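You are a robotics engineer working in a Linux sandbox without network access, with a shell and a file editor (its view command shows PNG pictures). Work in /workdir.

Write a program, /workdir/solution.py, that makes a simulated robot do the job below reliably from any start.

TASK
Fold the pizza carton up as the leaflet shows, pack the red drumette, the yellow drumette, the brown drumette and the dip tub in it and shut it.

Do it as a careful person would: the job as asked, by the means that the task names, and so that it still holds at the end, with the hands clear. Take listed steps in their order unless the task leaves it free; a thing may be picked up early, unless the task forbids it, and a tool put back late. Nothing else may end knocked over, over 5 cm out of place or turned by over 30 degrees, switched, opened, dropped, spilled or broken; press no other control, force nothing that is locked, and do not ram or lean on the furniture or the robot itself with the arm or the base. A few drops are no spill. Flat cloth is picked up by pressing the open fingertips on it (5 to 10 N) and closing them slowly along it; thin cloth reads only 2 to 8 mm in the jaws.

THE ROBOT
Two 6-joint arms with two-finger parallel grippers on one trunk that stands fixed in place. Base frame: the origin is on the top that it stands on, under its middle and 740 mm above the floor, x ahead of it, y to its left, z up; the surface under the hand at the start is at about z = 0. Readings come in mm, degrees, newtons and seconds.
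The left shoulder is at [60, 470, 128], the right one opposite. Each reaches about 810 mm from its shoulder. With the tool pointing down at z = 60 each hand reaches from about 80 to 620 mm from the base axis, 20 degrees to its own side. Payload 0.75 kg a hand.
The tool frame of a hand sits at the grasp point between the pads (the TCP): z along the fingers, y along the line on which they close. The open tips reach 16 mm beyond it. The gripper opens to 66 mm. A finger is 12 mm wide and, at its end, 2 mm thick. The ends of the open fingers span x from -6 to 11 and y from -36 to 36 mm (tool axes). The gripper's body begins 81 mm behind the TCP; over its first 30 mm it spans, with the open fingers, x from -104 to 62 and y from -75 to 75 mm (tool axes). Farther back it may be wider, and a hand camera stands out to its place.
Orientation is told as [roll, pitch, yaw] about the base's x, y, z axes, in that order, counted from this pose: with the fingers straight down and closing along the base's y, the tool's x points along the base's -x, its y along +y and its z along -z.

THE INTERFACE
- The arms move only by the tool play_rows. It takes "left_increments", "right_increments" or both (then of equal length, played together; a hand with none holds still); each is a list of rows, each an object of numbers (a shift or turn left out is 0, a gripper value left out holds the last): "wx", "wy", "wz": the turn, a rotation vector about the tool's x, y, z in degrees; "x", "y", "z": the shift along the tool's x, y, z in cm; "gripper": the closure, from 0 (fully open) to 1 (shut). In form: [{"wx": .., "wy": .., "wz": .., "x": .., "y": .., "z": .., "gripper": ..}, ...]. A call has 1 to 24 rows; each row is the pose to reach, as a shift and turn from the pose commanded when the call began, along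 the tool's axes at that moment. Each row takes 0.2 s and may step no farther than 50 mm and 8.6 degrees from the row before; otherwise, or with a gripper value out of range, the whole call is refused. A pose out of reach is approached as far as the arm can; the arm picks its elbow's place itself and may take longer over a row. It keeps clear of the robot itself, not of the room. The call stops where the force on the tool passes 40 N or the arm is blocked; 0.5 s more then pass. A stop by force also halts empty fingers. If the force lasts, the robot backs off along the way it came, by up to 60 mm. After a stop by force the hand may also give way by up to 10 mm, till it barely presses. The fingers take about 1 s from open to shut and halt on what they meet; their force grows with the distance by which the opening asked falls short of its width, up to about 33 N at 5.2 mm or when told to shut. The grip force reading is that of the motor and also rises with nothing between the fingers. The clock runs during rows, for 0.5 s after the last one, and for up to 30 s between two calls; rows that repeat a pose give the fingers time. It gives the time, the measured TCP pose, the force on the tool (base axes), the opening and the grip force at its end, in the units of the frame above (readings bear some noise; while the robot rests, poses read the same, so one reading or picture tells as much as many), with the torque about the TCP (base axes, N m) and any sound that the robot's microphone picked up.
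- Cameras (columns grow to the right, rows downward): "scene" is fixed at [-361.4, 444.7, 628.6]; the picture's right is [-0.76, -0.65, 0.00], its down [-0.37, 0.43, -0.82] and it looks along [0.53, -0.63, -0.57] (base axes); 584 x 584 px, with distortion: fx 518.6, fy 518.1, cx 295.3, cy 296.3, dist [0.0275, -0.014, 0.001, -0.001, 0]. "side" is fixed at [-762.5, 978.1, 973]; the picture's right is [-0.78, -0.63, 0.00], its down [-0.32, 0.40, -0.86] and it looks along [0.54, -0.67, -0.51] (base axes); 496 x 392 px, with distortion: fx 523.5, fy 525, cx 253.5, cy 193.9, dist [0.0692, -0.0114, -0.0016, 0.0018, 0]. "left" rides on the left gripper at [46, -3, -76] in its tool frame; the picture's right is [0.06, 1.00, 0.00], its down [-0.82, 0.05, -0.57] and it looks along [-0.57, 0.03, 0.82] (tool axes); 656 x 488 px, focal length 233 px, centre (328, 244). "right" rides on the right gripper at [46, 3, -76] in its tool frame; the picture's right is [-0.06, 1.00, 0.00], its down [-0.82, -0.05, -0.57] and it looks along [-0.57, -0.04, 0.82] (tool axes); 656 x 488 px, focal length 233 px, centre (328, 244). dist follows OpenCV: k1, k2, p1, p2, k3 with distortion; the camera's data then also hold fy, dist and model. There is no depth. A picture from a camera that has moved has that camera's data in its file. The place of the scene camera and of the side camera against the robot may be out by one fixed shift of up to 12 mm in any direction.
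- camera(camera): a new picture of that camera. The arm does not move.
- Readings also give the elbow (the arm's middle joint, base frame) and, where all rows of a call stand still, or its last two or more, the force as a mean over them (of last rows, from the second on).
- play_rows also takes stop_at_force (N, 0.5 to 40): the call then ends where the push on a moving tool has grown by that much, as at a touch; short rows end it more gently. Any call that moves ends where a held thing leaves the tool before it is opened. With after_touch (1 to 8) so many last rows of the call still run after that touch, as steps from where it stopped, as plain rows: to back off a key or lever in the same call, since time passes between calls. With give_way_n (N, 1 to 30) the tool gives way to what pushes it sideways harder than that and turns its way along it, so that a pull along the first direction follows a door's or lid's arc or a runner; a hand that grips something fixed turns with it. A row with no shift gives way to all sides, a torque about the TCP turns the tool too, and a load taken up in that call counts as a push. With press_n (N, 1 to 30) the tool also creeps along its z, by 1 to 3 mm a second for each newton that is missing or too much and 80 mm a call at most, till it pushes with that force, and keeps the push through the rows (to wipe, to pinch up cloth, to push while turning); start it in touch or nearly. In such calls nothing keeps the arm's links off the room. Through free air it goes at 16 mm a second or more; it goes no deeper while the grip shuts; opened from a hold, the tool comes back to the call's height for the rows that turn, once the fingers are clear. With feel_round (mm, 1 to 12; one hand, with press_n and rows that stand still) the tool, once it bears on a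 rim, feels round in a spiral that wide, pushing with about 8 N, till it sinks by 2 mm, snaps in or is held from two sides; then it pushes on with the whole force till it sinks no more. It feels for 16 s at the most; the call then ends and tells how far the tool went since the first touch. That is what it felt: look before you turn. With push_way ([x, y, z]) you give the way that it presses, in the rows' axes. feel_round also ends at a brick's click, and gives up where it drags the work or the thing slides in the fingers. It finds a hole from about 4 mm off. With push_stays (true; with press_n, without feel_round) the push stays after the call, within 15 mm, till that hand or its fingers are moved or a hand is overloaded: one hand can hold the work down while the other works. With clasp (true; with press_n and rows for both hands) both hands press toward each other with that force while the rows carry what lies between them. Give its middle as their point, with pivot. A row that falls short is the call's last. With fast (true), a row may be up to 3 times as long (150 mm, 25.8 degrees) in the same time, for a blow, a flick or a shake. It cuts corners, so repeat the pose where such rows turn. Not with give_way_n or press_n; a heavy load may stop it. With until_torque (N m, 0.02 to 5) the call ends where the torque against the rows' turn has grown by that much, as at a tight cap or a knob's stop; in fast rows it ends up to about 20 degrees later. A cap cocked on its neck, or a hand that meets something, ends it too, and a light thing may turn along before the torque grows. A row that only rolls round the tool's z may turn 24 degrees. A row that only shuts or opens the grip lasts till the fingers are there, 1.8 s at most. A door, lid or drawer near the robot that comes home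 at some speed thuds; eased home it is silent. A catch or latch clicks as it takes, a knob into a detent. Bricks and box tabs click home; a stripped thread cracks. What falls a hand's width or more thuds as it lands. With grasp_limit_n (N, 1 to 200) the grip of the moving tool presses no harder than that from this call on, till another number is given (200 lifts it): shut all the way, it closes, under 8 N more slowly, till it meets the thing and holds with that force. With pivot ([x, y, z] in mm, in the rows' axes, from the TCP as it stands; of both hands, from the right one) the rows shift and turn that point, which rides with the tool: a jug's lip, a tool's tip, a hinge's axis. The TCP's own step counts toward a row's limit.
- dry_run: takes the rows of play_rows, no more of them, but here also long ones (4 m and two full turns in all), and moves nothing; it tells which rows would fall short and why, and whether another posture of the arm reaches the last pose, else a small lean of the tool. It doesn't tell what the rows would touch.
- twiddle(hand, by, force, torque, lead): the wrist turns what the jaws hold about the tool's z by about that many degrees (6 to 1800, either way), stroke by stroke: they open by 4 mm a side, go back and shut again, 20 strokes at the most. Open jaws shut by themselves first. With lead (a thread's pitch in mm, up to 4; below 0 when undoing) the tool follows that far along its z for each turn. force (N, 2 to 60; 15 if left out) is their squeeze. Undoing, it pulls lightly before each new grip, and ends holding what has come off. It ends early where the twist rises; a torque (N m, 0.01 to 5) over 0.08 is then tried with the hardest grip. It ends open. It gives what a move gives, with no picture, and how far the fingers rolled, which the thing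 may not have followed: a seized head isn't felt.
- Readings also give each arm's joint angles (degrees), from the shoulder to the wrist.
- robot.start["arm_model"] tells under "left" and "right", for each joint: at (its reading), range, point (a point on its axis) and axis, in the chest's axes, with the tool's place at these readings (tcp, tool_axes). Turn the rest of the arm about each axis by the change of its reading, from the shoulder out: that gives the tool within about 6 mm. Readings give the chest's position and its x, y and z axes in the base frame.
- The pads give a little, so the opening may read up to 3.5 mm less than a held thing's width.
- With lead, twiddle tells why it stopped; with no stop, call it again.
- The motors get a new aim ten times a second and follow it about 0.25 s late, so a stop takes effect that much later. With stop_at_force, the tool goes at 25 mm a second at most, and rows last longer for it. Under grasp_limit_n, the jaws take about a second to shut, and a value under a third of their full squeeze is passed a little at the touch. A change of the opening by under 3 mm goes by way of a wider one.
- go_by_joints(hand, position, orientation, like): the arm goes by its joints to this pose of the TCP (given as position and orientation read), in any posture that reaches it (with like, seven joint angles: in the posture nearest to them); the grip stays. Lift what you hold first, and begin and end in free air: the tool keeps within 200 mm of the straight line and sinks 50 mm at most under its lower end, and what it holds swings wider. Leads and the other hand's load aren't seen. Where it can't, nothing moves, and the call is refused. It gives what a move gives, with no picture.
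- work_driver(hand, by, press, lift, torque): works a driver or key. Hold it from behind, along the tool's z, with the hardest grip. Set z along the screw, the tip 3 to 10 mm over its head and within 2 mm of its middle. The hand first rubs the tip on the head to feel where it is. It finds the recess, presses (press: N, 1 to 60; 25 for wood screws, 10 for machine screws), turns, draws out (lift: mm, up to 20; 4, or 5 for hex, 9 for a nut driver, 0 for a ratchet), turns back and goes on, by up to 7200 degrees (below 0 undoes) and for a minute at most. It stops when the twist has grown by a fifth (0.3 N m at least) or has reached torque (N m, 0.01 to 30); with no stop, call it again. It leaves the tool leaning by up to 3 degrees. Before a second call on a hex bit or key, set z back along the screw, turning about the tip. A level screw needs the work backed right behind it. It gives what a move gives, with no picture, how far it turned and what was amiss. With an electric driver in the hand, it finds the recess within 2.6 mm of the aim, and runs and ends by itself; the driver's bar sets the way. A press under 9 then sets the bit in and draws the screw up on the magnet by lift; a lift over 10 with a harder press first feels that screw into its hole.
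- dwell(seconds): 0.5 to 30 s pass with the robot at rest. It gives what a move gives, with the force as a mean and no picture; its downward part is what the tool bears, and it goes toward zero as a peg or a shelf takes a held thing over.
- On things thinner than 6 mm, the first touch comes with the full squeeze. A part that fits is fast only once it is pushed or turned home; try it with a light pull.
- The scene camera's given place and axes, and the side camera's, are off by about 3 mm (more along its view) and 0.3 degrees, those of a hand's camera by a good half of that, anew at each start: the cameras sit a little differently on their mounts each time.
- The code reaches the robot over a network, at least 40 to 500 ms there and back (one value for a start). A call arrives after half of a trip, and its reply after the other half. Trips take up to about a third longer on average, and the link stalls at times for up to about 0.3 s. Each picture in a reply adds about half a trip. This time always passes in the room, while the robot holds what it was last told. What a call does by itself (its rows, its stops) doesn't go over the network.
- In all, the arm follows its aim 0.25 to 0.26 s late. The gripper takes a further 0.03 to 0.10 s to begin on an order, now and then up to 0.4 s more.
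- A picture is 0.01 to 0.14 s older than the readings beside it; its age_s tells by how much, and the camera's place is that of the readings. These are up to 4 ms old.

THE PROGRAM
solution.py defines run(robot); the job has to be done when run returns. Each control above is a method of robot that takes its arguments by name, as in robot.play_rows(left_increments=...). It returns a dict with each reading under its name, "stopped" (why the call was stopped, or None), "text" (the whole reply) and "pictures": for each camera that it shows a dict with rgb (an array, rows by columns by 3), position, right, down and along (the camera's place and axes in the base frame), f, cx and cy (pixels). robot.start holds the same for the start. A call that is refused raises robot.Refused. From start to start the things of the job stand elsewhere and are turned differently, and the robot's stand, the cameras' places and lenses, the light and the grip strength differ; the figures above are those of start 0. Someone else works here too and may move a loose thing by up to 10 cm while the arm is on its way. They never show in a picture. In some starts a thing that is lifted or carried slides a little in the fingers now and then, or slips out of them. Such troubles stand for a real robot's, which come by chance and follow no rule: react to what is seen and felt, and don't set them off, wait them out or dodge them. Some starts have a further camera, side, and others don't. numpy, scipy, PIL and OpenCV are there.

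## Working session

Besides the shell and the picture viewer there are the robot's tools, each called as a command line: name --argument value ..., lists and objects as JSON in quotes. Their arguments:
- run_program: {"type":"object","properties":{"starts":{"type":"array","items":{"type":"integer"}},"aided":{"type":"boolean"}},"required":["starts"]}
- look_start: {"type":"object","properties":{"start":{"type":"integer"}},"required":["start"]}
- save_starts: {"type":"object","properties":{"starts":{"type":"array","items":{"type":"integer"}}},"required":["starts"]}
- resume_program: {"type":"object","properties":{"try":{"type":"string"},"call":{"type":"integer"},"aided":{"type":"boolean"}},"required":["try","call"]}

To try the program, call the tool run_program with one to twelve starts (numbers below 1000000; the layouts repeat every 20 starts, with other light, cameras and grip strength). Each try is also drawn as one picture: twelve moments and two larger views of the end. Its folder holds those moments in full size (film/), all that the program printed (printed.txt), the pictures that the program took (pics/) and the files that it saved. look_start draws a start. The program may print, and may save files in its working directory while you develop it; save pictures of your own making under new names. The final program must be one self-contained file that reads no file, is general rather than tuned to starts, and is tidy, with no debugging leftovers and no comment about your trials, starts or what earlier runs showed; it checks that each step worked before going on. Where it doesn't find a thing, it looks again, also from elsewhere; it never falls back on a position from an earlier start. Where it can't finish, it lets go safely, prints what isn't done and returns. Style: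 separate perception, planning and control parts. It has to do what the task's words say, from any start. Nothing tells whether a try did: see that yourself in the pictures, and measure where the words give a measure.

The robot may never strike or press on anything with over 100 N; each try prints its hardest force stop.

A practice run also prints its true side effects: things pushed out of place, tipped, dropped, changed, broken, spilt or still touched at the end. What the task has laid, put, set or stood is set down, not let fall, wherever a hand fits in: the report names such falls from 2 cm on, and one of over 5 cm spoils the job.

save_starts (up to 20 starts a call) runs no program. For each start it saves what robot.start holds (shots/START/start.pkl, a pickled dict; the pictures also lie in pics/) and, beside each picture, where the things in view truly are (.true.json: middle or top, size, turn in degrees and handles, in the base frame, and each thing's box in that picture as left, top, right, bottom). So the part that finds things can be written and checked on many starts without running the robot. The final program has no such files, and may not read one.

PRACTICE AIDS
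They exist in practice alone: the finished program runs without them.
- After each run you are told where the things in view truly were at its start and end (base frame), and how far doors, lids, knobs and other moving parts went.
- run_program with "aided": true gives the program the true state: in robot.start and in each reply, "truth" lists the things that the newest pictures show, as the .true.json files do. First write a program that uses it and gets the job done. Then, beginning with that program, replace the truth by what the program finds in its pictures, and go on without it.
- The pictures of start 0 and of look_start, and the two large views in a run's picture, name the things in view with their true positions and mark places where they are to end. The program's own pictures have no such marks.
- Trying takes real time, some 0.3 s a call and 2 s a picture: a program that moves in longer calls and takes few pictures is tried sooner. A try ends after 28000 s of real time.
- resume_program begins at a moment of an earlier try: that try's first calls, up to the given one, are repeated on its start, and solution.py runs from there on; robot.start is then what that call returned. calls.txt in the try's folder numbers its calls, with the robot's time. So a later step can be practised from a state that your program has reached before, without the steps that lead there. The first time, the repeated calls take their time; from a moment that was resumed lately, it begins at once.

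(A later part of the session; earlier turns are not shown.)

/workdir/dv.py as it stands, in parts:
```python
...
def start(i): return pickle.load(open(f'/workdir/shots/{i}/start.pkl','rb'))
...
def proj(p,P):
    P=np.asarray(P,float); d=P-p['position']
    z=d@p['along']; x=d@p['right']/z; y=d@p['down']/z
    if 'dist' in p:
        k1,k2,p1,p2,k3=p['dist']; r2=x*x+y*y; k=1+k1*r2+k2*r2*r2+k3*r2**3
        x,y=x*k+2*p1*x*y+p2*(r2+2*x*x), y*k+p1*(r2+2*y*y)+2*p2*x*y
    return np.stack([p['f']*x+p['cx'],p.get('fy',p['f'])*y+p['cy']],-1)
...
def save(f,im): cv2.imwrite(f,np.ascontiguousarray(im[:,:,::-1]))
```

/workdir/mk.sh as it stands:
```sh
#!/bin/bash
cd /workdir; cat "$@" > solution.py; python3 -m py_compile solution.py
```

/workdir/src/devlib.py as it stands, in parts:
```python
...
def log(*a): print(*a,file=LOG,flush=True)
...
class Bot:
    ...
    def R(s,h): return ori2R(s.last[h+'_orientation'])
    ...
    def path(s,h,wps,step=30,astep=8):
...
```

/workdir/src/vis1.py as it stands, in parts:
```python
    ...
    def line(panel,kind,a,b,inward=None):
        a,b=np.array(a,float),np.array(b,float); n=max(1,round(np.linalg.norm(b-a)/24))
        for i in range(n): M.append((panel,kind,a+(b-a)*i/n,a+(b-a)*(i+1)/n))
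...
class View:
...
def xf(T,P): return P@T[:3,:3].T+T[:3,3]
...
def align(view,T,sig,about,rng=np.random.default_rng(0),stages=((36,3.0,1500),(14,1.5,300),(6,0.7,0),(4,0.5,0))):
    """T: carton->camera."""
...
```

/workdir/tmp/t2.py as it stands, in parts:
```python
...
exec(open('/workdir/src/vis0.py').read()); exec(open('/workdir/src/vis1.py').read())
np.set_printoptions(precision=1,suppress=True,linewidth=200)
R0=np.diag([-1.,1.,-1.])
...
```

```bash
cd /workdir && cat > src/kin.py <<'EOF'
import numpy as np
from scipy.spatial.transform import Rotation as Rot
SIDE={'left':-1,'right':1}
UPPER,FORE,HAND,KINK=305.9,300.0,199.7,11.31
LIM=np.array([[-175,175],[-104,70],[2,178],[-175,175],[-105,126],[-175,175.]])
RT=np.array([[0,0,1.],[0,1,0],[-1,0,0]])
def _rx(a): a=np.radians(a); c,s=np.cos(a),np.sin(a); return np.array([[1,0,0],[0,c,-s],[0,s,c]])
def _ry(a): a=np.radians(a); c,s=np.cos(a),np.sin(a); return np.array([[c,0,s],[0,1,0],[-s,0,c]])
def _rz(a): a=np.radians(a); c,s=np.cos(a),np.sin(a); return np.array([[c,-s,0],[s,c,0],[0,0,1]])
def fk(h,q,full=False):
    s=SIDE[h]; sh=np.array([60,-470.*s,127.9]); A=_rz(s*q[0])
    el=sh+A@_ry(q[1]+KINK)@[0,0,UPPER]; B=A@_ry(q[1]+q[2]-90); wr=el+B@[FORE,0,0]
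    C=B@_rx(s*q[3]); D=C@_ry(q[4]); E=D@_rx(s*q[5])
    T=np.eye(4); T[:3,:3]=E@RT; T[:3,3]=wr+E@[HAND,0,0]
    if full: return T,np.array([sh,sh,el,wr,wr,wr]),np.array([[0,0,s],A[:,1],A[:,1],s*B[:,0],C[:,1],s*D[:,0]])
    return T
def ik(h,T):
    s=SIDE[h]; E=T[:3,:3]@RT.T; w=T[:3,3]-E[:,0]*HAND-[60,-470.*s,127.9]
    q1=np.degrees(np.arctan2(w[1],w[0])); r=np.hypot(w[0],w[1]); d=np.linalg.norm(w)
    if d>UPPER+FORE-0.5: return None
    up=np.degrees(np.arctan2(r,w[2])-np.arccos((UPPER**2+d*d-FORE**2)/(2*UPPER*d)))
    el=UPPER*np.array([np.sin(np.radians(up)),np.cos(np.radians(up))])
    fo=np.degrees(np.arctan2(el[1]-w[2],r-el[0])); q2=up-KINK
    M=(_rz(q1)@_ry(fo)).T@E
    q5=np.degrees(np.arccos(np.clip(M[0,0],-1,1))); q4=np.degrees(np.arctan2(M[1,0],-M[2,0])); q6=np.degrees(np.arctan2(M[0,1],M[0,2]))
    return np.array([s*q1,q2,fo+90-q2,s*q4,q5,s*q6])
def margin(h,T):
    q=ik(h,T)
    return -99 if q is None else float(np.minimum(q-LIM[:,0],LIM[:,1]-q).min())
EOF
python3 - <<'EOF'
import sys; sys.path.insert(0,'/workdir')
from dv import *
exec(open('/workdir/src/kin.py').read())
np.set_printoptions(precision=2,suppress=True,linewidth=200)
R0=np.diag([-1.,1.,-1.])
for i in (0,6,9,14):
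    s=start(i)
    for h in SIDE:
        q=np.delete(s[h+'_joint angles'],2); T=fk(h,q); Tr=np.eye(4); Tr[:3,:3]=Rot.from_euler('xyz',s[h+'_orientation'],degrees=True).as_matrix()@R0; Tr[:3,3]=s[h+'_position']
        p=s['pictures'][h]; Rc=np.c_[p['right'],p['down'],p['along']]
        print(i,h,T[:3,3]-Tr[:3,3],Rot.from_matrix(T[:3,:3]@Tr[:3,:3].T).as_rotvec(degrees=True),ik(h,Tr)-q,'cam',Tr[:3,:3].T@(p['position']-Tr[:3,3]),Tr[:3,:3].T@p['along'],p['f'],p['cx'],p['cy'],p['rgb'].shape)
EOF
python3 - <<'EOF'
s=open('/workdir/tmp/t2.py').read()
s=s.replace("np.set_printoptions","exec(open('/workdir/src/kin.py').read())\nnp.set_printoptions")
s=s.replace("        tcp=xf(","""        Tr=np.eye(4); Tr[:3,:3]=Rot.from_euler('xyz',st[h+'_orientation'],degrees=True).as_matrix()@R0; Tr[:3,3]=st[h+'_position']
        Tt=v.T@np.linalg.inv(View(st['pictures'][h]).T)@Tr; r[h+'_position']=Tt[:3,3]; r[h+'_joint angles']=ik(h,Tt)
        tcp=xf(""")
open('/workdir/tmp/t2.py','w').write(s)
EOF
python3 tmp/t2.py
```

```text
0 left [-0.08 -0.5  -0.62] [ 0.02  0.14 -0.1 ] [-0.   -0.15  0.12 -0.1  -0.07  0.09] cam [ 47.33  -1.87 -75.9 ] [-0.57  0.03  0.82] 233.0 328.0 244.0 (488, 656, 3)
0 right [-0.03  0.28 -0.14] [-0.05  0.13 -0.  ] [-0.01 -0.12  0.14 -0.05 -0.15 -0.01] cam [ 47.43   4.04 -77.1 ] [-0.57 -0.03  0.82] 233.0 328.0 244.0 (488, 656, 3)
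6 left [ 0.3  -0.43  0.04] [-0.04 -0.01 -0.1 ] [ 0.   -0.08  0.11 -0.02  0.01  0.1 ] cam [ 45.53  -3.34 -76.02] [-0.57  0.03  0.82] 233.0 328.0 244.0 (488, 656, 3)
6 right [-0.14  0.18 -0.4 ] [ 0.   -0.01  0.1 ] [-0.03  0.02 -0.11  0.01  0.1   0.07] cam [ 45.53   1.74 -76.81] [-0.57 -0.03  0.82] 233.0 328.0 244.0 (488, 656, 3)
9 left [ 0.2  -0.35 -0.74] [ 0.05  0.13 -0.13] [ 0.04 -0.26  0.32 -0.09 -0.17  0.14] cam [ 47.33  -2.44 -76.11] [-0.57  0.04  0.82] 233.0 328.0 244.0 (488, 656, 3)
9 right [ 0.36 -0.09  0.35] [ 0.04 -0.03 -0.03] [ 0.07 -0.06  0.12 -0.04 -0.02  0.03] cam [ 47.3    3.21 -76.67] [-0.57 -0.03  0.82] 233.0 328.0 244.0 (488, 656, 3)
14 left [ 0.28  0.15 -0.01] [-0.    0.    0.01] [ 0.03 -0.05  0.06 -0.   -0.01  0.02] cam [ 47.05  -3.73 -75.9 ] [-0.57  0.03  0.82] 233.0 328.0 244.0 (488, 656, 3)
14 right [ 0.26 -0.16 -0.11] [-0.02  0.16  0.09] [ 0.07 -0.14  0.08 -0.02 -0.1   0.16] cam [ 47.1    1.73 -76.76] [-0.57 -0.03  0.82] 233.0 328.0 244.0 (488, 656, 3)
r q0.42 n25 [5.2 2.5 1.6] [-0.7 -2.5  2.2] [0.5 0.5 0.5 0.3 0.3 0.1] [ 80  12 107 -11  61 -33] 0.4s
r q0.56 n62 [4.6 2.9 0.1] [-1.3 -2.6  1.8] [0.3 0.4 0.2 0.1 0.1 0.1] [  71   -6  122  -11   54 -175] 0.7s
r q0.56 n62 [ 4.7  3.  -0. ] [-1.3 -2.6  1.8] [0.3 0.4 0.2 0.1 0.1 0.1] [  71   -6  122  -11   54 -175] 0.7s
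r q0.52 n62 [ 2.6 10.7  6.8] [ 0.6 -2.4  2. ] [0.3 0.5 0.2 0.2 0.1 0.1] [104   2 120 -52  68 -85] 0.6s
r q0.46 n76 [3.  9.1 5.5] [ 0.9 -2.7  1.8] [0.3 0.5 0.2 0.2 0.1 0.1] [102 -31 152 -54  55 -84] 0.7s
r q0.52 n82 [3.9 5.6 1.6] [-0.2 -2.2  1.8] [0.4 0.2 0.1 0.  0.1 0.1] [  91  -23  142  -29   38 -176] 0.7s
r q0.48 n68 [6.8 4.4 4.7] [-0.7 -3.3  1.8] [0.5 0.3 0.3 0.1 0.2 0.1] [ 79   0 117 -26  79 -28] 0.6s
r q0.52 n83 [4.6 7.5 4.7] [ 1.  -2.9  1.6] [0.3 0.4 0.2 0.1 0.1 0.1] [ 106  -19  136  -38   64 -100] 0.6s
r q0.51 n63 [ 4.1 10.4  7. ] [ 1.7 -2.1  2.2] [0.4 0.4 0.2 0.1 0.1 0.1] [118  -7 133 -44  77 -15] 0.5s
r q0.49 n61 [ 4.5 11.3  6.1] [ 1.4 -2.2  2. ] [0.3 0.5 0.3 0.2 0.1 0.1] [119 -38 160 -46  65 -30] 0.5s
r q0.54 n45 [6.3 8.9 4.5] [ 0.3 -3.   2.5] [0.3 0.4 0.1 0.1 0.1 0.1] [ 97 -13 144 -33  69 -36] 0.4s
r q0.52 n56 [4.9 5.3 2. ] [ 0.4 -2.5  2.1] [0.3 0.2 0.3 0.1 0.1 0.1] [ 101  -18  143  -23   49 -175] 0.5s
r q0.49 n59 [10.6  5.2  1.5] [-0.  -2.9  1.5] [0.4 0.3 0.5 0.1 0.1 0.1] [ 97 -35 148 -13  73 -38] 0.5s
r q0.51 n53 [7.5 7.2 4.8] [ 0.8 -2.4  1.6] [0.5 0.4 0.2 0.1 0.1 0.1] [107 -13 131 -28  70  -2] 0.4s
r q0.54 n51 [7.  7.9 4.5] [ 0.6 -2.4  2.2] [0.4 0.5 0.1 0.2 0.2 0.1] [101  -7 134 -32  67  35] 0.5s
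r q0.48 n58 [5.8 5.9 2.3] [ 0.3 -2.5  1.7] [0.4 0.2 0.2 0.1 0.1 0.1] [ 96 -40 158 -29  48 174] 0.4s
l q0.50 n66 [ 1.3 -0.7  2.5] [-0.9  1.6  2.7] [0.3 0.3 0.2 0.1 0.1 0.1] [ 74  25  88  16  34 -80] 0.6s
l q0.49 n59 [-0.5 -0.2  1.8] [-1.   1.8  2.3] [0.4 0.3 0.2 0.1 0.1 0.1] [76 35 69  9 48 -4] 0.6s
l q0.43 n51 [-0.2 -1.2  1. ] [-1.1  1.6  2.7] [0.3 0.4 0.2 0.1 0.1 0.1] [ 76  32  74   7  50 -39] 0.6s
l q0.45 n62 [-0.5 -1.5  1. ] [-1.   1.4  2.5] [0.3 0.4 0.2 0.1 0.1 0.1] [ 72  28  74   6  61 -42] 0.6s
l q0.51 n51 [-1.3 -0.7  1.6] [-0.9  1.3  2.4] [0.3 0.4 0.2 0.1 0.1 0.1] [ 76  44  51   4  69 -58] 0.6s
l q0.50 n70 [-1.5 -0.4  2.3] [-0.8  1.7  2.4] [0.6 0.3 0.4 0.1 0.1 0.1] [74 25 77  9 52  8] 0.6s
l q0.49 n71 [-1.2 -0.4  1.7] [-1.   1.5  2.5] [0.4 0.6 0.3 0.1 0.1 0.1] [ 71  26  74  10  55 -37] 0.7s
l q0.42 n59 [-2.1 -0.8  0.5] [-1.   1.3  2.7] [0.3 0.3 0.2 0.1 0.1 0.1] [ 77  36  64   2  67 -27] 0.6s
l q0.49 n84 [ 0.1 -1.5  1.8] [-1.1  1.4  2.2] [0.3 0.3 0.2 0.1 0.1 0. ] [ 73  36  59   7  64 -87] 0.6s
l q0.51 n82 [ 1.8 -1.4  3. ] [-0.9  1.4  2.5] [0.3 0.2 0.2 0.1 0.1 0. ] [ 70  32  77  14  44 -99] 0.7s
r q0.51 n25 [-4.3 -2.8  0.6] [-0.5  0.8  1.1] [0.5 0.3 0.3 0.2 0.2 0.1] [ 80   5 116 -11  59 -32] 0.4s
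r q0.59 n65 [-2.4 -3.5  0.5] [-0.3  1.1  1.2] [0.4 0.4 0.2 0.1 0.1 0.1] [  70  -13  130  -11   54 -174] 0.6s
r q0.57 n65 [-2.5 -3.3  0.5] [-0.2  1.1  1.2] [0.4 0.4 0.2 0.1 0.1 0.1] [  69  -13  130  -11   54 -174] 0.6s
r q0.57 n67 [-2.2 -3.5  0.2] [-0.3  1.2  1.2] [0.4 0.3 0.2 0.1 0.1 0.1] [  70  -13  130  -12   54 -174] 0.6s
r q0.57 n67 [-2.2 -3.5  0.3] [-0.3  1.2  1.2] [0.4 0.3 0.2 0.1 0.1 0.1] [  70  -13  130  -12   54 -174] 0.5s
r q0.58 n66 [-2.2 -3.6  0.1] [-0.4  1.3  1.2] [0.4 0.3 0.2 0.1 0.1 0.1] [  71  -14  130  -12   54 -174] 0.6s
r q0.57 n49 [-5.1 -3.  -0.9] [-1.3  2.9  0.3] [0.3 0.4 0.2 0.1 0.1 0.1] [ 89   8 117 -18  89 -48] 0.6s
r q0.61 n47 [-3.1 -6.9 -1.4] [-2.1  1.4  0.7] [0.2 0.4 0.1 0.1 0.1 0.1] [105 -28 154 -33  62 -58] 0.5s
r q0.61 n43 [-4.6 -6.5 -0.8] [-1.5  2.4  0.1] [0.2 0.3 0.1 0.1 0.1 0. ] [ 95  -1 140 -29  73 -49] 0.6s
r q0.46 n32 [-1.7 -4.7  0.5] [-1.2  1.6  0.7] [0.4 0.3 0.5 0.1 0.2 0.1] [  99   -7  140  -16   55 -175] 0.5s
r q0.61 n42 [-3.8 -5.9 -2.5] [-2.   1.9  0.9] [0.9 0.7 0.6 0.2 0.3 0.2] [  89  -33  143  -36   75 -170] 0.5s
r q0.62 n43 [-4.2 -5.  -1.8] [-1.6  1.7  1.1] [0.9 0.6 0.5 0.2 0.3 0.2] [  84  -35  145  -32   71 -174] 0.4s
r q0.61 n33 [-4.1 -6.9 -2.7] [-2.9  2.2 -0.5] [1.  1.  0.9 0.2 0.3 0.2] [  99  -13  137  -47   92 -126] 0.5s
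r q0.52 n74 [-3.8 -7.  -1.9] [-2.7  2.3  0.1] [0.3 0.3 0.2 0.1 0.1 0. ] [114  -1 129 -27  92 -25] 0.7s
r q0.49 n55 [-2.4 -6.9 -2.7] [-2.5  2.6 -1.2] [0.3 0.2 0.1 0.1 0.1 0.1] [105  26 119 -34  95  36] 0.6s
r q0.33 n51 [-4.4 -3.5 -1.9] [-0.3  3.   0.5] [0.7 1.  0.6 0.2 0.2 0.2] [110   4 136 -45  99 -76] 0.5s
l q0.56 n58 [ 1.7 -1.3  1.5] [-0.  -0.4  4.2] [0.4 0.5 0.5 0.1 0.1 0.1] [ 76  37  59   3  72 -74] 0.7s
l q0.64 n27 [ 0.1 -2.   2.5] [0.5 0.9 3.3] [0.4 0.5 0.7 0.2 0.2 0.2] [75 35 70  7 53 38] 0.6s
l q0.68 n32 [ 0.4 -1.8  2.2] [0.4 0.8 3.3] [0.5 1.  0.9 0.3 0.2 0.2] [71 26 78  9 54 25] 0.6s
l q0.56 n49 [ 0.1 -0.9  2.6] [0.2 0.2 3.9] [0.5 0.5 0.7 0.1 0.2 0.1] [ 72  32  74   8  53 -79] 0.6s
l q0.51 n73 [ 1.5 -2.   1.6] [0.3 0.3 4. ] [0.5 0.4 0.5 0.1 0.1 0.1] [77 32 64  4 68 11] 0.9s
l q0.56 n49 [ 1.7 -1.2  1.3] [0.1 0.4 4.3] [0.7 0.8 0.4 0.2 0.2 0.2] [ 75  38  49   5  73 -61] 0.8s
l q0.46 n55 [ 1.9 -1.7  0.8] [0.2 0.2 4.5] [0.5 0.7 0.4 0.2 0.2 0.1] [ 74  47  36   4  83 -48] 0.8s
l q0.51 n52 [-1.1 -2.4  0. ] [0.3 1.6 3. ] [0.4 0.5 0.5 0.2 0.1 0.1] [ 73  20  95  16  34 -24] 1.0s
l q0.67 n28 [ 0.2 -1.9  2.6] [0.4 0.6 3.5] [0.4 0.7 0.8 0.3 0.2 0.2] [73 33 69  6 59 31] 0.7s
l q0.51 n53 [ 1.3 -1.5  1.6] [0.3 0.5 3.9] [0.6 0.6 0.7 0.1 0.2 0.1] [ 75  24  80   5  60 -11] 0.9s
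```

View /workdir/tmp/010_start17.png

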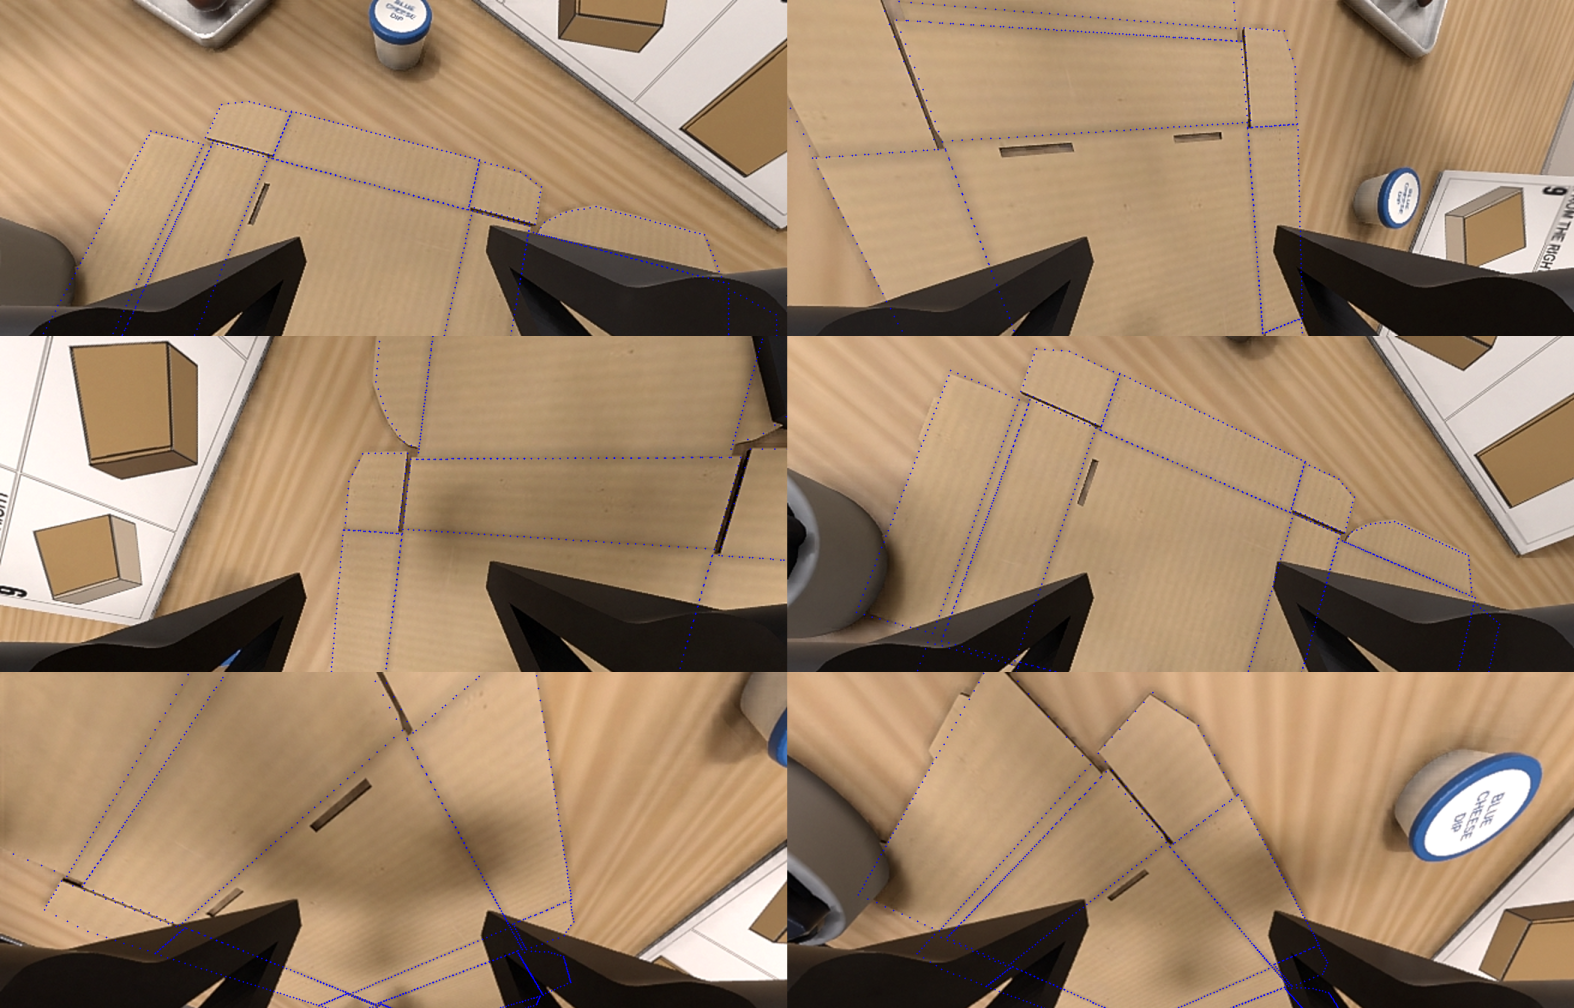

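```bash
cd /workdir && cat > tmp/t3.py <<'EOF'
import pickle
exec(open('/workdir/src/kin.py').read())
np.set_printoptions(precision=1,suppress=True,linewidth=200)
out=pickle.load(open('/workdir/tmp/cal_out.pkl','rb'))
for run,L in out.items():
  for hand in ('right','left'):
    A=[];b=[]
    for h,r,E,q,n,info,Tc in L:
        if h!=hand or n<35 or q<0.4: continue
        qq=r[h+'_joint angles']; T,P,X=fk(h,qq,True); p=T[:3,3]
        J=np.vstack([np.radians(np.cross(X,p-P)).T,X.T*3])
        e=np.r_[E[:3,:3]@p+E[:3,3]-p,Rot.from_matrix(E[:3,:3]).as_rotvec(degrees=True)*3]
        Jc=np.vstack([T[:3,:3],np.zeros((3,3))]); Jw=np.vstack([np.eye(3),np.zeros((3,3))])
        A.append(np.c_[J,Jc,Jw]); b.append(e)
    A=np.vstack(A); b=np.concatenate(b)
    for sig in ([2]*6+[1e-3]*6,[2]*6+[1.5]*3+[1e-3]*3,[2]*6+[1.5]*3+[3]*3):
        sig=np.array(sig); x=np.linalg.solve(A.T@A/0.5+np.diag(1/sig**2),A.T@b/0.5); res=(b-A@x).reshape(-1,6)/[1,1,1,3,3,3]
        print(run,hand,np.round(x,2).tolist(),'rms',np.round(res.std(0),2).tolist())
EOF
python3 tmp/t3.py
```

```text
010_start17 right [0.56, 0.66, -0.48, -3.36, 0.04, 0.48, 0.0, -0.0, 0.0, 0.0, 0.0, -0.0] rms [1.51, 0.76, 1.09, 0.15, 0.24, 0.11]
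010_start17 right [0.76, 0.25, -0.73, -3.06, 0.65, 0.22, -0.14, -0.98, 3.32, 0.0, 0.0, 0.0] rms [0.93, 0.63, 0.64, 0.16, 0.26, 0.08]
010_start17 right [0.96, -0.07, 0.11, -3.13, 0.32, 0.65, 0.04, -0.47, 0.8, 1.74, 3.86, 0.42] rms [0.63, 0.46, 0.39, 0.14, 0.23, 0.08]
010_start17 left [-0.17, -0.4, 0.6, 0.95, -0.97, 2.16, 0.0, -0.0, 0.0, -0.0, 0.0, -0.0] rms [0.8, 0.51, 0.5, 0.07, 0.11, 0.13]
010_start17 left [-0.09, -0.25, 0.3, 0.9, -0.84, 2.27, 1.27, -0.11, -0.08, -0.0, 0.0, 0.0] rms [0.49, 0.36, 0.48, 0.07, 0.12, 0.13]
010_start17 left [-0.34, 0.12, -0.15, 0.99, -0.73, 2.0, 1.27, 0.11, -0.2, -2.74, 0.92, 0.77] rms [0.47, 0.28, 0.44, 0.08, 0.1, 0.12]
010_start3 right [-0.7, -0.43, 0.23, 2.02, 0.4, -3.04, -0.0, 0.0, -0.0, -0.0, -0.0, 0.0] rms [0.98, 0.56, 1.23, 0.11, 0.16, 0.1]
010_start3 right [-0.74, -0.2, 0.43, 1.89, -0.02, -2.88, -0.58, 1.0, -2.26, -0.0, -0.0, 0.0] rms [0.26, 0.54, 0.48, 0.1, 0.14, 0.06]
010_start3 right [-0.77, 0.16, 0.07, 1.86, -0.03, -2.9, -0.54, 0.48, -1.23, -0.69, -2.06, 0.96] rms [0.25, 0.38, 0.35, 0.1, 0.13, 0.06]
010_start3 left [0.31, 0.26, -0.74, -1.26, 0.34, 4.8, -0.0, 0.0, -0.0, 0.0, -0.0, 0.0] rms [0.54, 0.59, 0.71, 0.11, 0.24, 0.1]
010_start3 left [0.32, 0.3, -0.71, -1.27, 0.29, 4.8, -0.14, 0.1, -0.52, 0.0, -0.0, 0.0] rms [0.56, 0.55, 0.71, 0.11, 0.23, 0.1]
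010_start3 left [0.12, -0.21, -0.01, -1.19, 0.16, 4.56, -0.07, -0.37, 0.13, -0.77, -2.69, -0.07] rms [0.43, 0.31, 0.72, 0.11, 0.23, 0.11]
```

```bash
cd /workdir
cat > tmp/t4.py <<'EOF'
import sys; sys.path.insert(0,'/workdir')
from dv import *
from scipy.spatial.transform import Rotation as Rot
np.set_printoptions(precision=1,suppress=True,linewidth=200)
R0=np.diag([-1.,1.,-1.]); ims=[]
for h in ('left','right'):
  row=[]
  for i in (0,1,2,3,4,10):
    s=start(i); p=s['pictures'][h]; R=Rot.from_euler('xyz',s[h+'_orientation'],degrees=True).as_matrix()@R0; t=np.array(s[h+'_position']); w=s[h+'_opening']
    im=cv2.resize(np.clip(p['rgb'][175:235,230:430]*1.8,0,255).astype(np.uint8),None,fx=4,fy=4,interpolation=cv2.INTER_CUBIC)
    for x in (-6,6):
        for y in (-w/2-2,-w/2,w/2,w/2+2):
            u,v=(proj(p,t+R@[x,y,16])-[230,175])*4; cv2.circle(im,(int(u),int(v)),2,(255,0,0) if x>0 else (0,255,0),-1)
    row.append(im)
  ims.append(np.vstack(row[:4]))
save('/workdir/tmp/a.png',np.hstack(ims))
EOF
python3 tmp/t4.py
```

```text
(no output)
```

View /workdir/tmp/a.png

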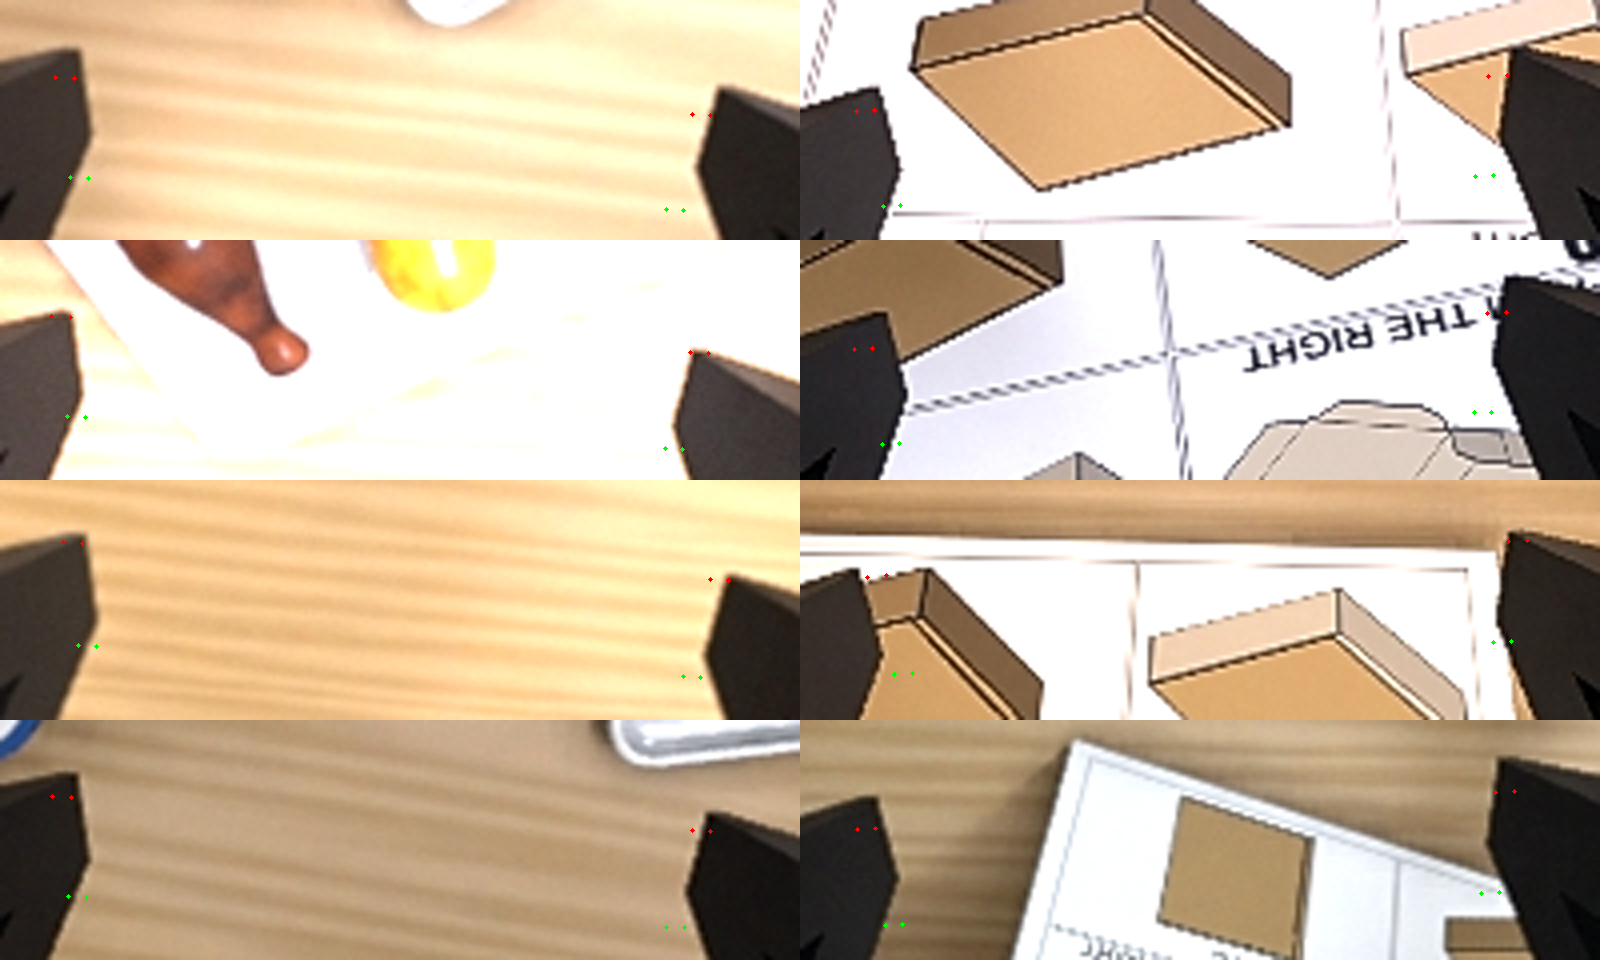

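```bash
cd /workdir && python3 - <<'EOF'
from dv import *
ims=[]
for f in ('022','033'):
    im=cv2.imread(f'runs/006_start17/pics/{f}_right.png')[170:,:380,::-1]
    im=(255*(np.clip(im/70.,0,1))**0.6).astype(np.uint8); im=cv2.resize(im,None,fx=2.2,fy=2.2,interpolation=cv2.INTER_CUBIC)
    for x in range(0,380,20): cv2.putText(im,str(x),(int(x*2.2),10),0,.33,(255,0,0)); cv2.line(im,(int(x*2.2),0),(int(x*2.2),16),(255,0,0))
    for y in range(180,488,20): cv2.putText(im,str(y),(0,int((y-170)*2.2)),0,.33,(255,0,0)); cv2.line(im,(0,int((y-170)*2.2)),(26,int((y-170)*2.2)),(255,0,0))
    ims.append(im)
save('tmp/a.png',np.hstack(ims))
EOF
```

```text
(no output)
```

View /workdir/tmp/a.png

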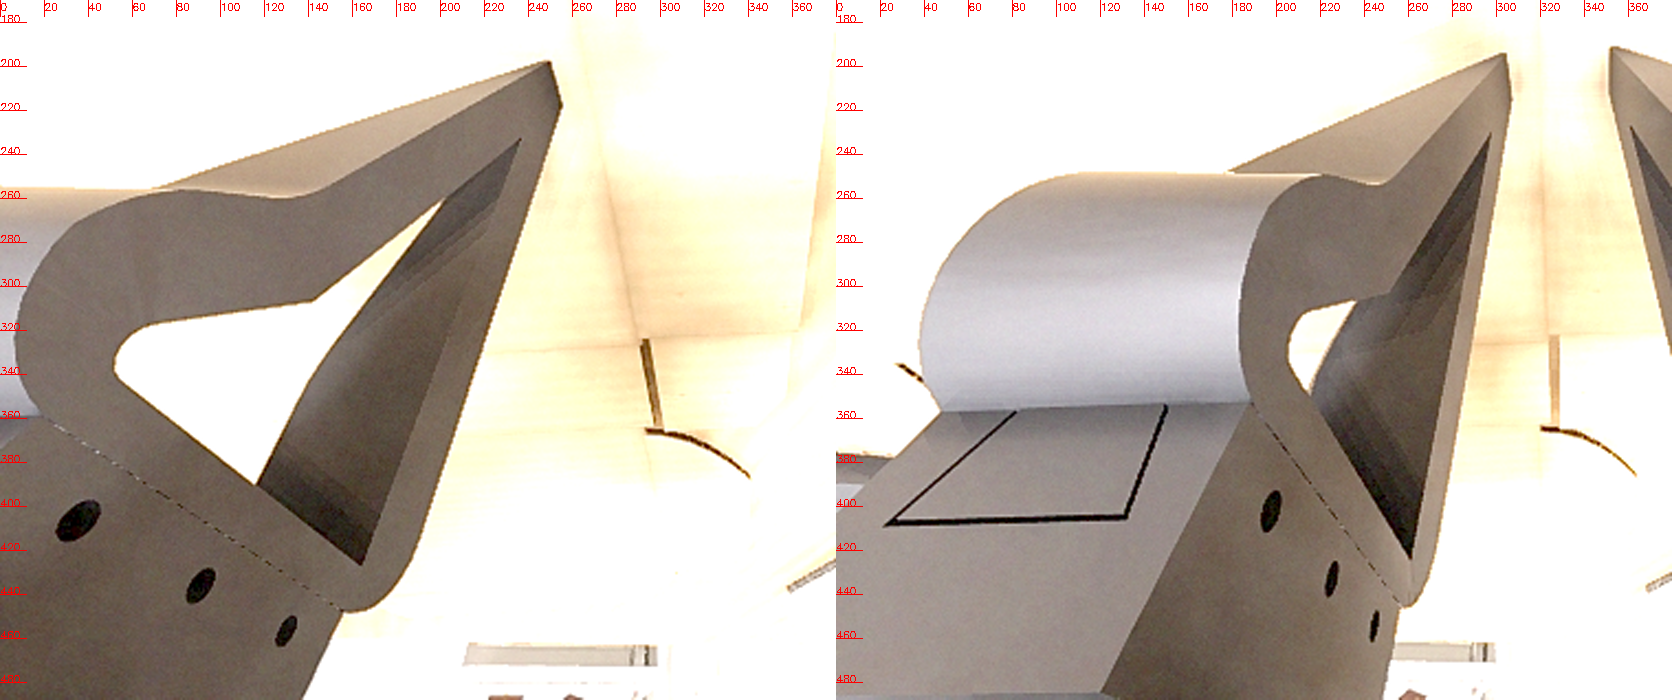

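```bash
cd /workdir && python3 - <<'EOF'
from dv import *
from scipy.spatial.transform import Rotation as Rot
np.set_printoptions(precision=2,suppress=True,linewidth=200)
R0=np.diag([-1.,1.,-1.]); M={}
for h in ('left','right'):
    P=[];Rs=[]
    for i in range(20):
        s=start(i); p=s['pictures'][h]; R=Rot.from_euler('xyz',s[h+'_orientation'],degrees=True).as_matrix()@R0
        P.append(R.T@(p['position']-s[h+'_position'])); Rs.append(R.T@np.c_[p['right'],p['down'],p['along']])
    Rm=Rot.from_matrix(Rs).mean(); M[h]=(np.mean(P,0),Rm.as_matrix())
    print(h,np.mean(P,0),np.std(P,0),(Rot.from_matrix(Rs)*Rm.inv()).as_rotvec(degrees=True).std(0),Rm.as_rotvec(degrees=True))
c,R=M['right']
pts={'tip+x':((550,61),(1506,53)),'tip-x':((563,105),(1512,97)),'hole apex':((521,138),(1491,131)),'hole low':((363,565),(1412,559)),'knee':((315,300),(1391,293)),'concave':((300,197),(1384,185)),'base -x':((343,610),(1401,604)),'base +x':((45,418),(1253,405)),'round':((365,611),(1409,607)),'bulge':((15,345),(1239,335))}
for k,(a,b) in pts.items():
    A=[];B=[]
    for (u,v),w in (((a[0]/2.2,a[1]/2.2+170),65.4),(((b[0]-836)/2.2,b[1]/2.2+170),19.2)):
        d=R@[(u-328)/233,(v-244)/233,1]; d/=np.linalg.norm(d); Pm=np.eye(3)-np.outer(d,d); A.append(Pm); B.append(Pm@(c+[0,w/2,0]))
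    print(k,np.linalg.lstsq(np.vstack(A),np.concatenate(B),rcond=None)[0])
# outer slope: silhouette point of outer edge
for (u,v),w in (((155/2.2,188/2.2+170),65.4),(((1228-836)/2.2,171/2.2+170),19.2)):
    d=R@[(u-328)/233,(v-244)/233,1]
    print([ (c+[0,w/2,0]+d*(z-c[2])/d[2]).round(1).tolist() for z in (-15,-25,-35)])
EOF
```

```text
left [ 46.34  -2.77 -75.88] [0.81 0.83 0.17] [0.05 0.06 0.06] [-28.11 -26.45  83.62]
right [ 46.33   2.74 -76.83] [0.82 0.91 0.22] [0.06 0.06 0.06] [-26.9  -28.52  90.21]
tip+x [ 7.98  0.28 14.66]
tip-x [-1.79  0.31 15.21]
hole apex [ 1.43 -1.64 -2.54]
hole low [-18.17  -6.95 -56.61]
knee [  9.96  -5.4  -44.59]
concave [ 19.02  -5.   -40.08]
base -x [-19.18  -7.49 -60.08]
base +x [ 18.25  -7.41 -60.25]
round [-23.81  -7.96 -59.09]
bulge [ 22.97  -7.04 -58.66]
[[3.4, -53.8, -15.0], [10.4, -39.3, -25.0], [17.3, -24.9, -35.0]]
[[4.4, -39.4, -15.0], [11.2, -31.0, -25.0], [17.9, -22.6, -35.0]]
```

```bash
cd /workdir
cat > src/ctl.py <<'EOF'
HANDS=('left','right'); OPEN=66.0; R0=np.diag([-1.,1.,-1.])
def pose(p,R=np.eye(3)):
    T=np.eye(4); T[:3,:3]=R; T[:3,3]=p; return T
def turn(axis,deg):
    axis=np.asarray(axis,float); return Rot.from_rotvec(axis/np.linalg.norm(axis)*deg,degrees=True).as_matrix()
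def rotvec(R): return Rot.from_matrix(R).as_rotvec(degrees=True)
inv=np.linalg.inv
def f1(v): return '['+' '.join(f'{x:.1f}' for x in v)+']'
def read_pose(r,h): return pose(r[h+'_position'],Rot.from_euler('xyz',r[h+'_orientation'],degrees=True).as_matrix()@R0)
def cam_pose(pic): return pose(pic['position'],Rot.from_matrix(np.c_[pic['right'],pic['down'],pic['along']]).as_matrix())
class Estimate:
    """state: per hand 6 joint offsets, 3 camera shift, 3 base shift; carton x,y,yaw"""
    def __init__(s,start):
        s.mount={h:inv(read_pose(start,h))@cam_pose(start['pictures'][h]) for h in HANDS}
        s.x=np.zeros(27); arm=[.5,.4,.4,2.5,.7,3.,1.2,1.2,.8,2.,2.,1.]
        s.P=np.diag(np.array(arm*2+[30,30,10.])**2)
    def part(s,h,x=None): x=s.x if x is None else x; i=12*HANDS.index(h); return x[i:i+6],x[i+6:i+9],x[i+9:i+12]
    def tool(s,h,q,x=None):
        dq,_,b=s.part(h,x); T=fk(h,q+dq); T[:3,3]+=b; return T
    def joints(s,h,T):
        dq,_,b=s.part(h); T=T.copy(); T[:3,3]-=b; q=ik(h,T); return None if q is None else q-dq
    def camera(s,h,q,x=None):
        M=s.mount[h].copy(); M[:3,3]+=s.part(h,x)[1]; return s.tool(h,q,x)@M
    def carton(s,x=None):
        x=s.x if x is None else x; return pose([x[24],x[25],0],_rz(x[26]))
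    def loosen(s,mm,deg): s.P[24:,24:]+=np.diag([mm*mm,mm*mm,deg*deg])
    def predict(s,h,q):
        f=lambda x: inv(s.camera(h,q,x))@s.carton(x); T=f(s.x); about=inv(s.mount[h])[:3,3]
        def diff(T2):
            D=T2@inv(T); return np.r_[xf(D,about)-about,rotvec(D[:3,:3])]
        H=np.stack([diff(f(s.x+0.01*e))/0.01 for e in np.eye(27)],1)
        return T,H,about,diff
    def update(s,H,e,R):
        S=H@s.P@H.T+R; K=s.P@H.T@inv(S); s.x=s.x+K@e; s.P=s.P-K@S@K.T; return float(e@inv(S)@e)
LOG=open('log.txt','w')
def log(*a): print(*a,file=LOG,flush=True)
SHORT={'left side':'LS','right side':'RS','left front ear':'LFE','right front ear':'RFE','left back ear':'LBE','right back ear':'RBE','front wall':'FW','wall top':'WT','inner wall':'IW','back wall':'BW','lid':'LID','lid flap':'FL','left lid wing':'LW','right lid wing':'RW'}
class Bot:
    def __init__(s,robot):
        s.r=robot; s.last=robot.start; s.th={}; s.n=0; s.est=Estimate(robot.start); s.note(robot.start)
        s.cmd={h:read_pose(s.last,h) for h in HANDS}; s.goal={h:s.tool(h) for h in HANDS}; s.w={h:OPEN for h in HANDS}; s.bias={h:np.zeros(6) for h in HANDS}; s.J=[]
    def note(s,r):
        if 'left_position' in r: s.last=r
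        s.now={}
        for t in r.get('truth') or []: s.th[t['name']]=t; s.now[t['name']]=t
    def ang(s,k): return s.th['pizza carton '+{v:k for k,v in SHORT.items()}[k]]['now']
    def tr(s):
        o=''; t=s.now.get('pizza carton')
        if t: o+=f"C{[int(x) for x in t['centre']]} y{t['yaw']:.0f} "+(f"t{t['tilt']} " if t['tilt'] else '')
        for k,v in SHORT.items():
            t=s.now.get('pizza carton '+k)
            if t and abs(t['now'])>1.5: o+=f"{v}{t['now']:.0f} "
        return o
    def q(s,h): return ik(h,read_pose(s.last,h))
    def tool(s,h): return s.est.tool(h,s.q(h))
    def cam(s,c):
        r=s.r.camera(camera=c); s.n+=1; s.note(r); return r['pictures'][c]
    def look(s,h,loosen=(0,0)):
        s.est.loosen(*loosen); pic=s.cam(h); v=View(pic)
        q=ik(h,cam_pose(pic)@inv(s.est.mount[h]))
        T,H,about,diff=s.est.predict(h,q); sig=np.sqrt(np.diag(H@s.est.P@H.T))+[1,1,1,.4,.4,.4]
        T2,qual,n,info=align(v,T,sig,about)
        if T2 is None or qual<0.3: log(s.n,'look failed',qual,n); return
        m=s.est.update(H,diff(T2),info['cov']+np.diag([.4,.4,.4,.15,.15,.15])**2)
        log(s.n,f'look {h} q{qual:.2f} n{n:.0f} m{m:.1f} d{f1(diff(T2))} carton{f1(s.est.x[24:])}',s.tr())
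        for k in HANDS: s.goal[k]=s.est.tool(k,ik(k,s.cmd[k])-s.bias[k])
    def path(s,h,ways,step,astep):
        T,w=s.goal[h],s.w[h]; out=[]
        for way in ways:
            T1=T if way[0] is None else way[0]; w1=w if len(way)<2 or way[1] is None else way[1]; st=way[2] if len(way)>2 else step
            rv=rotvec(T[:3,:3].T@T1[:3,:3]); d=T1[:3,3]-T[:3,3]
            n=int(max(1,np.ceil(np.linalg.norm(d)/st-1e-6),np.ceil(np.linalg.norm(rv)/astep)))
            out+=[(pose(T[:3,3]+d*i/n,T[:3,:3]@Rot.from_rotvec(rv*i/n,degrees=True).as_matrix()),w+(w1-w)*i/n) for i in range(1,n+1)]
            T,w=T1,w1
        return out
    def go(s,tag='',step=30,astep=7.5,left=None,right=None,quiet=False,**opt):
        P={h:s.path(h,w,step,astep) for h,w in(('left',left),('right',right)) if w}
        n=max(map(len,P.values())); Q={}
        for h in P:
            P[h]+=[P[h][-1]]*(n-len(P[h])); Q[h]=[s.est.joints(h,T) for T,_ in P[h]]
            for q in Q[h]:
                if q is None or (q<LIM[:,0]+1).any() or (q>LIM[:,1]-1).any(): raise RuntimeError(f'{tag}: {h} out of reach {q}')
        for i in range(0,n,24):
            a={}; ends={}
            for h in P:
                rows=[]; w0=s.w[h]
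                for q,(T,w) in zip(Q[h][i:i+24],P[h][i:i+24]):
                    C=fk(h,q+s.bias[h]); D=inv(s.cmd[h])@C
                    row=dict(zip(('wx','wy','wz','x','y','z'),map(float,np.r_[rotvec(D[:3,:3]),D[:3,3]/10])))
                    if abs(w-w0)>1e-6: row['gripper']=float(np.clip(1-w/OPEN,0,1)); w0=w
                    rows.append(row)
                a[h+'_increments']=rows; ends[h]=(C,T,w)
            q0={h:s.q(h) for h in P}
            r=s.r.play_rows(**a,**opt); s.n+=1; s.note(r); o=f'{s.n} {tag}'
            for h in P:
                s.cmd[h],s.goal[h],s.w[h]=ends[h]; Ci=inv(s.est.carton()); T=s.tool(h); e=Ci[:3,:3]@(T[:3,3]-s.goal[h][:3,3])
                s.J.append((h,ik(h,s.cmd[h]),s.q(h),q0[h]))
                o+=f" {h[0].upper()}{f1((Ci@T)[:3,3])} e{f1(e)} r{f1(Ci[:3,:3]@rotvec(T[:3,:3]@s.goal[h][:3,:3].T))} F{f1(Ci[:3,:3]@r[h+'_wrist_force'])} o{r[h+'_opening']} g{r[h+'_gripper_force']}"
            extra={k:str(v)[:100] for k,v in r.items() if k not in('text','truth','pictures','time_s') and not k.startswith(('left_','right_','chest','left joints','right joints','stops so','stopped in')) and v}
            if not quiet or extra: log(o,s.tr(),extra or '')
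            if r['stopped']:
                for h in P: s.cmd[h]=read_pose(r,h); s.goal[h]=s.tool(h); s.bias[h][:]=0
                break
        return r
def down(yaw=0,lean=0,towards=0):
    """tool pointing down, turned by yaw, the fingers leaning by lean towards the heading towards"""
    return turn([np.sin(np.radians(towards)),-np.cos(np.radians(towards)),0],lean)@_rz(yaw)@R0
def tip(p,R,off=(3,0,15.5)): return pose(np.asarray(p,float)-R@np.array(off,float),R)
def init(b):
    t=b.th['pizza carton']; b.est.x[24:]=[*t['centre'][:2],t['yaw']]; b.est.P[24:,24:]=np.diag([9,9,1.])
EOF
cat > exp/e5.py <<'EOF'
import pickle
def run(robot):
    b=Bot(robot); init(b); C=b.est.carton()
    b.go(right=[(pose([220,-230,220],down()),)],quiet=True)
    for p,R in (((0,20,130),down(200,15,0)),((-40,0,90),down(90,10,-90)),((-60,30,90),down(270,15,90))):
        b.go(right=[(C@pose(p,R),)],quiet=True); b.look('right')
    b.go(left=[(pose([230,0,200],down()),)],right=[(C@pose([0,80,200],down(200)),)],quiet=True)
    for p,R in (((-80,-160,100),down(90,25,90)),((-90,-120,110),down(160,20,60)),((-70,-170,70),down(60,30,80))):
        b.go(left=[(C@pose(p,R),)],quiet=True); b.look('left')
    log(f1(b.est.x))
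    rng=np.random.default_rng(0); b.J=[]
    for i in range(25):
        sc=rng.choice([3,10,25])
        b.go(left=[(C@pose(np.array([-80,-170,110])+rng.uniform(-1,1,3)*sc,Rot.from_rotvec(rng.uniform(-.4,.4,3)*sc,degrees=True).as_matrix()@down(90,25,90)),)]+[(None,)]*(i%3*2),
             right=[(C@pose(np.array([0,50,110])+rng.uniform(-1,1,3)*sc,Rot.from_rotvec(rng.uniform(-.4,.4,3)*sc,degrees=True).as_matrix()@down(200,0,90)),)],quiet=True,step=10)
    pickle.dump(b.J,open('J.pkl','wb'))
EOF
./mk.sh src/kin.py src/vis0.py src/vis1.py src/ctl.py exp/e5.py
```

```text
(no output)
```

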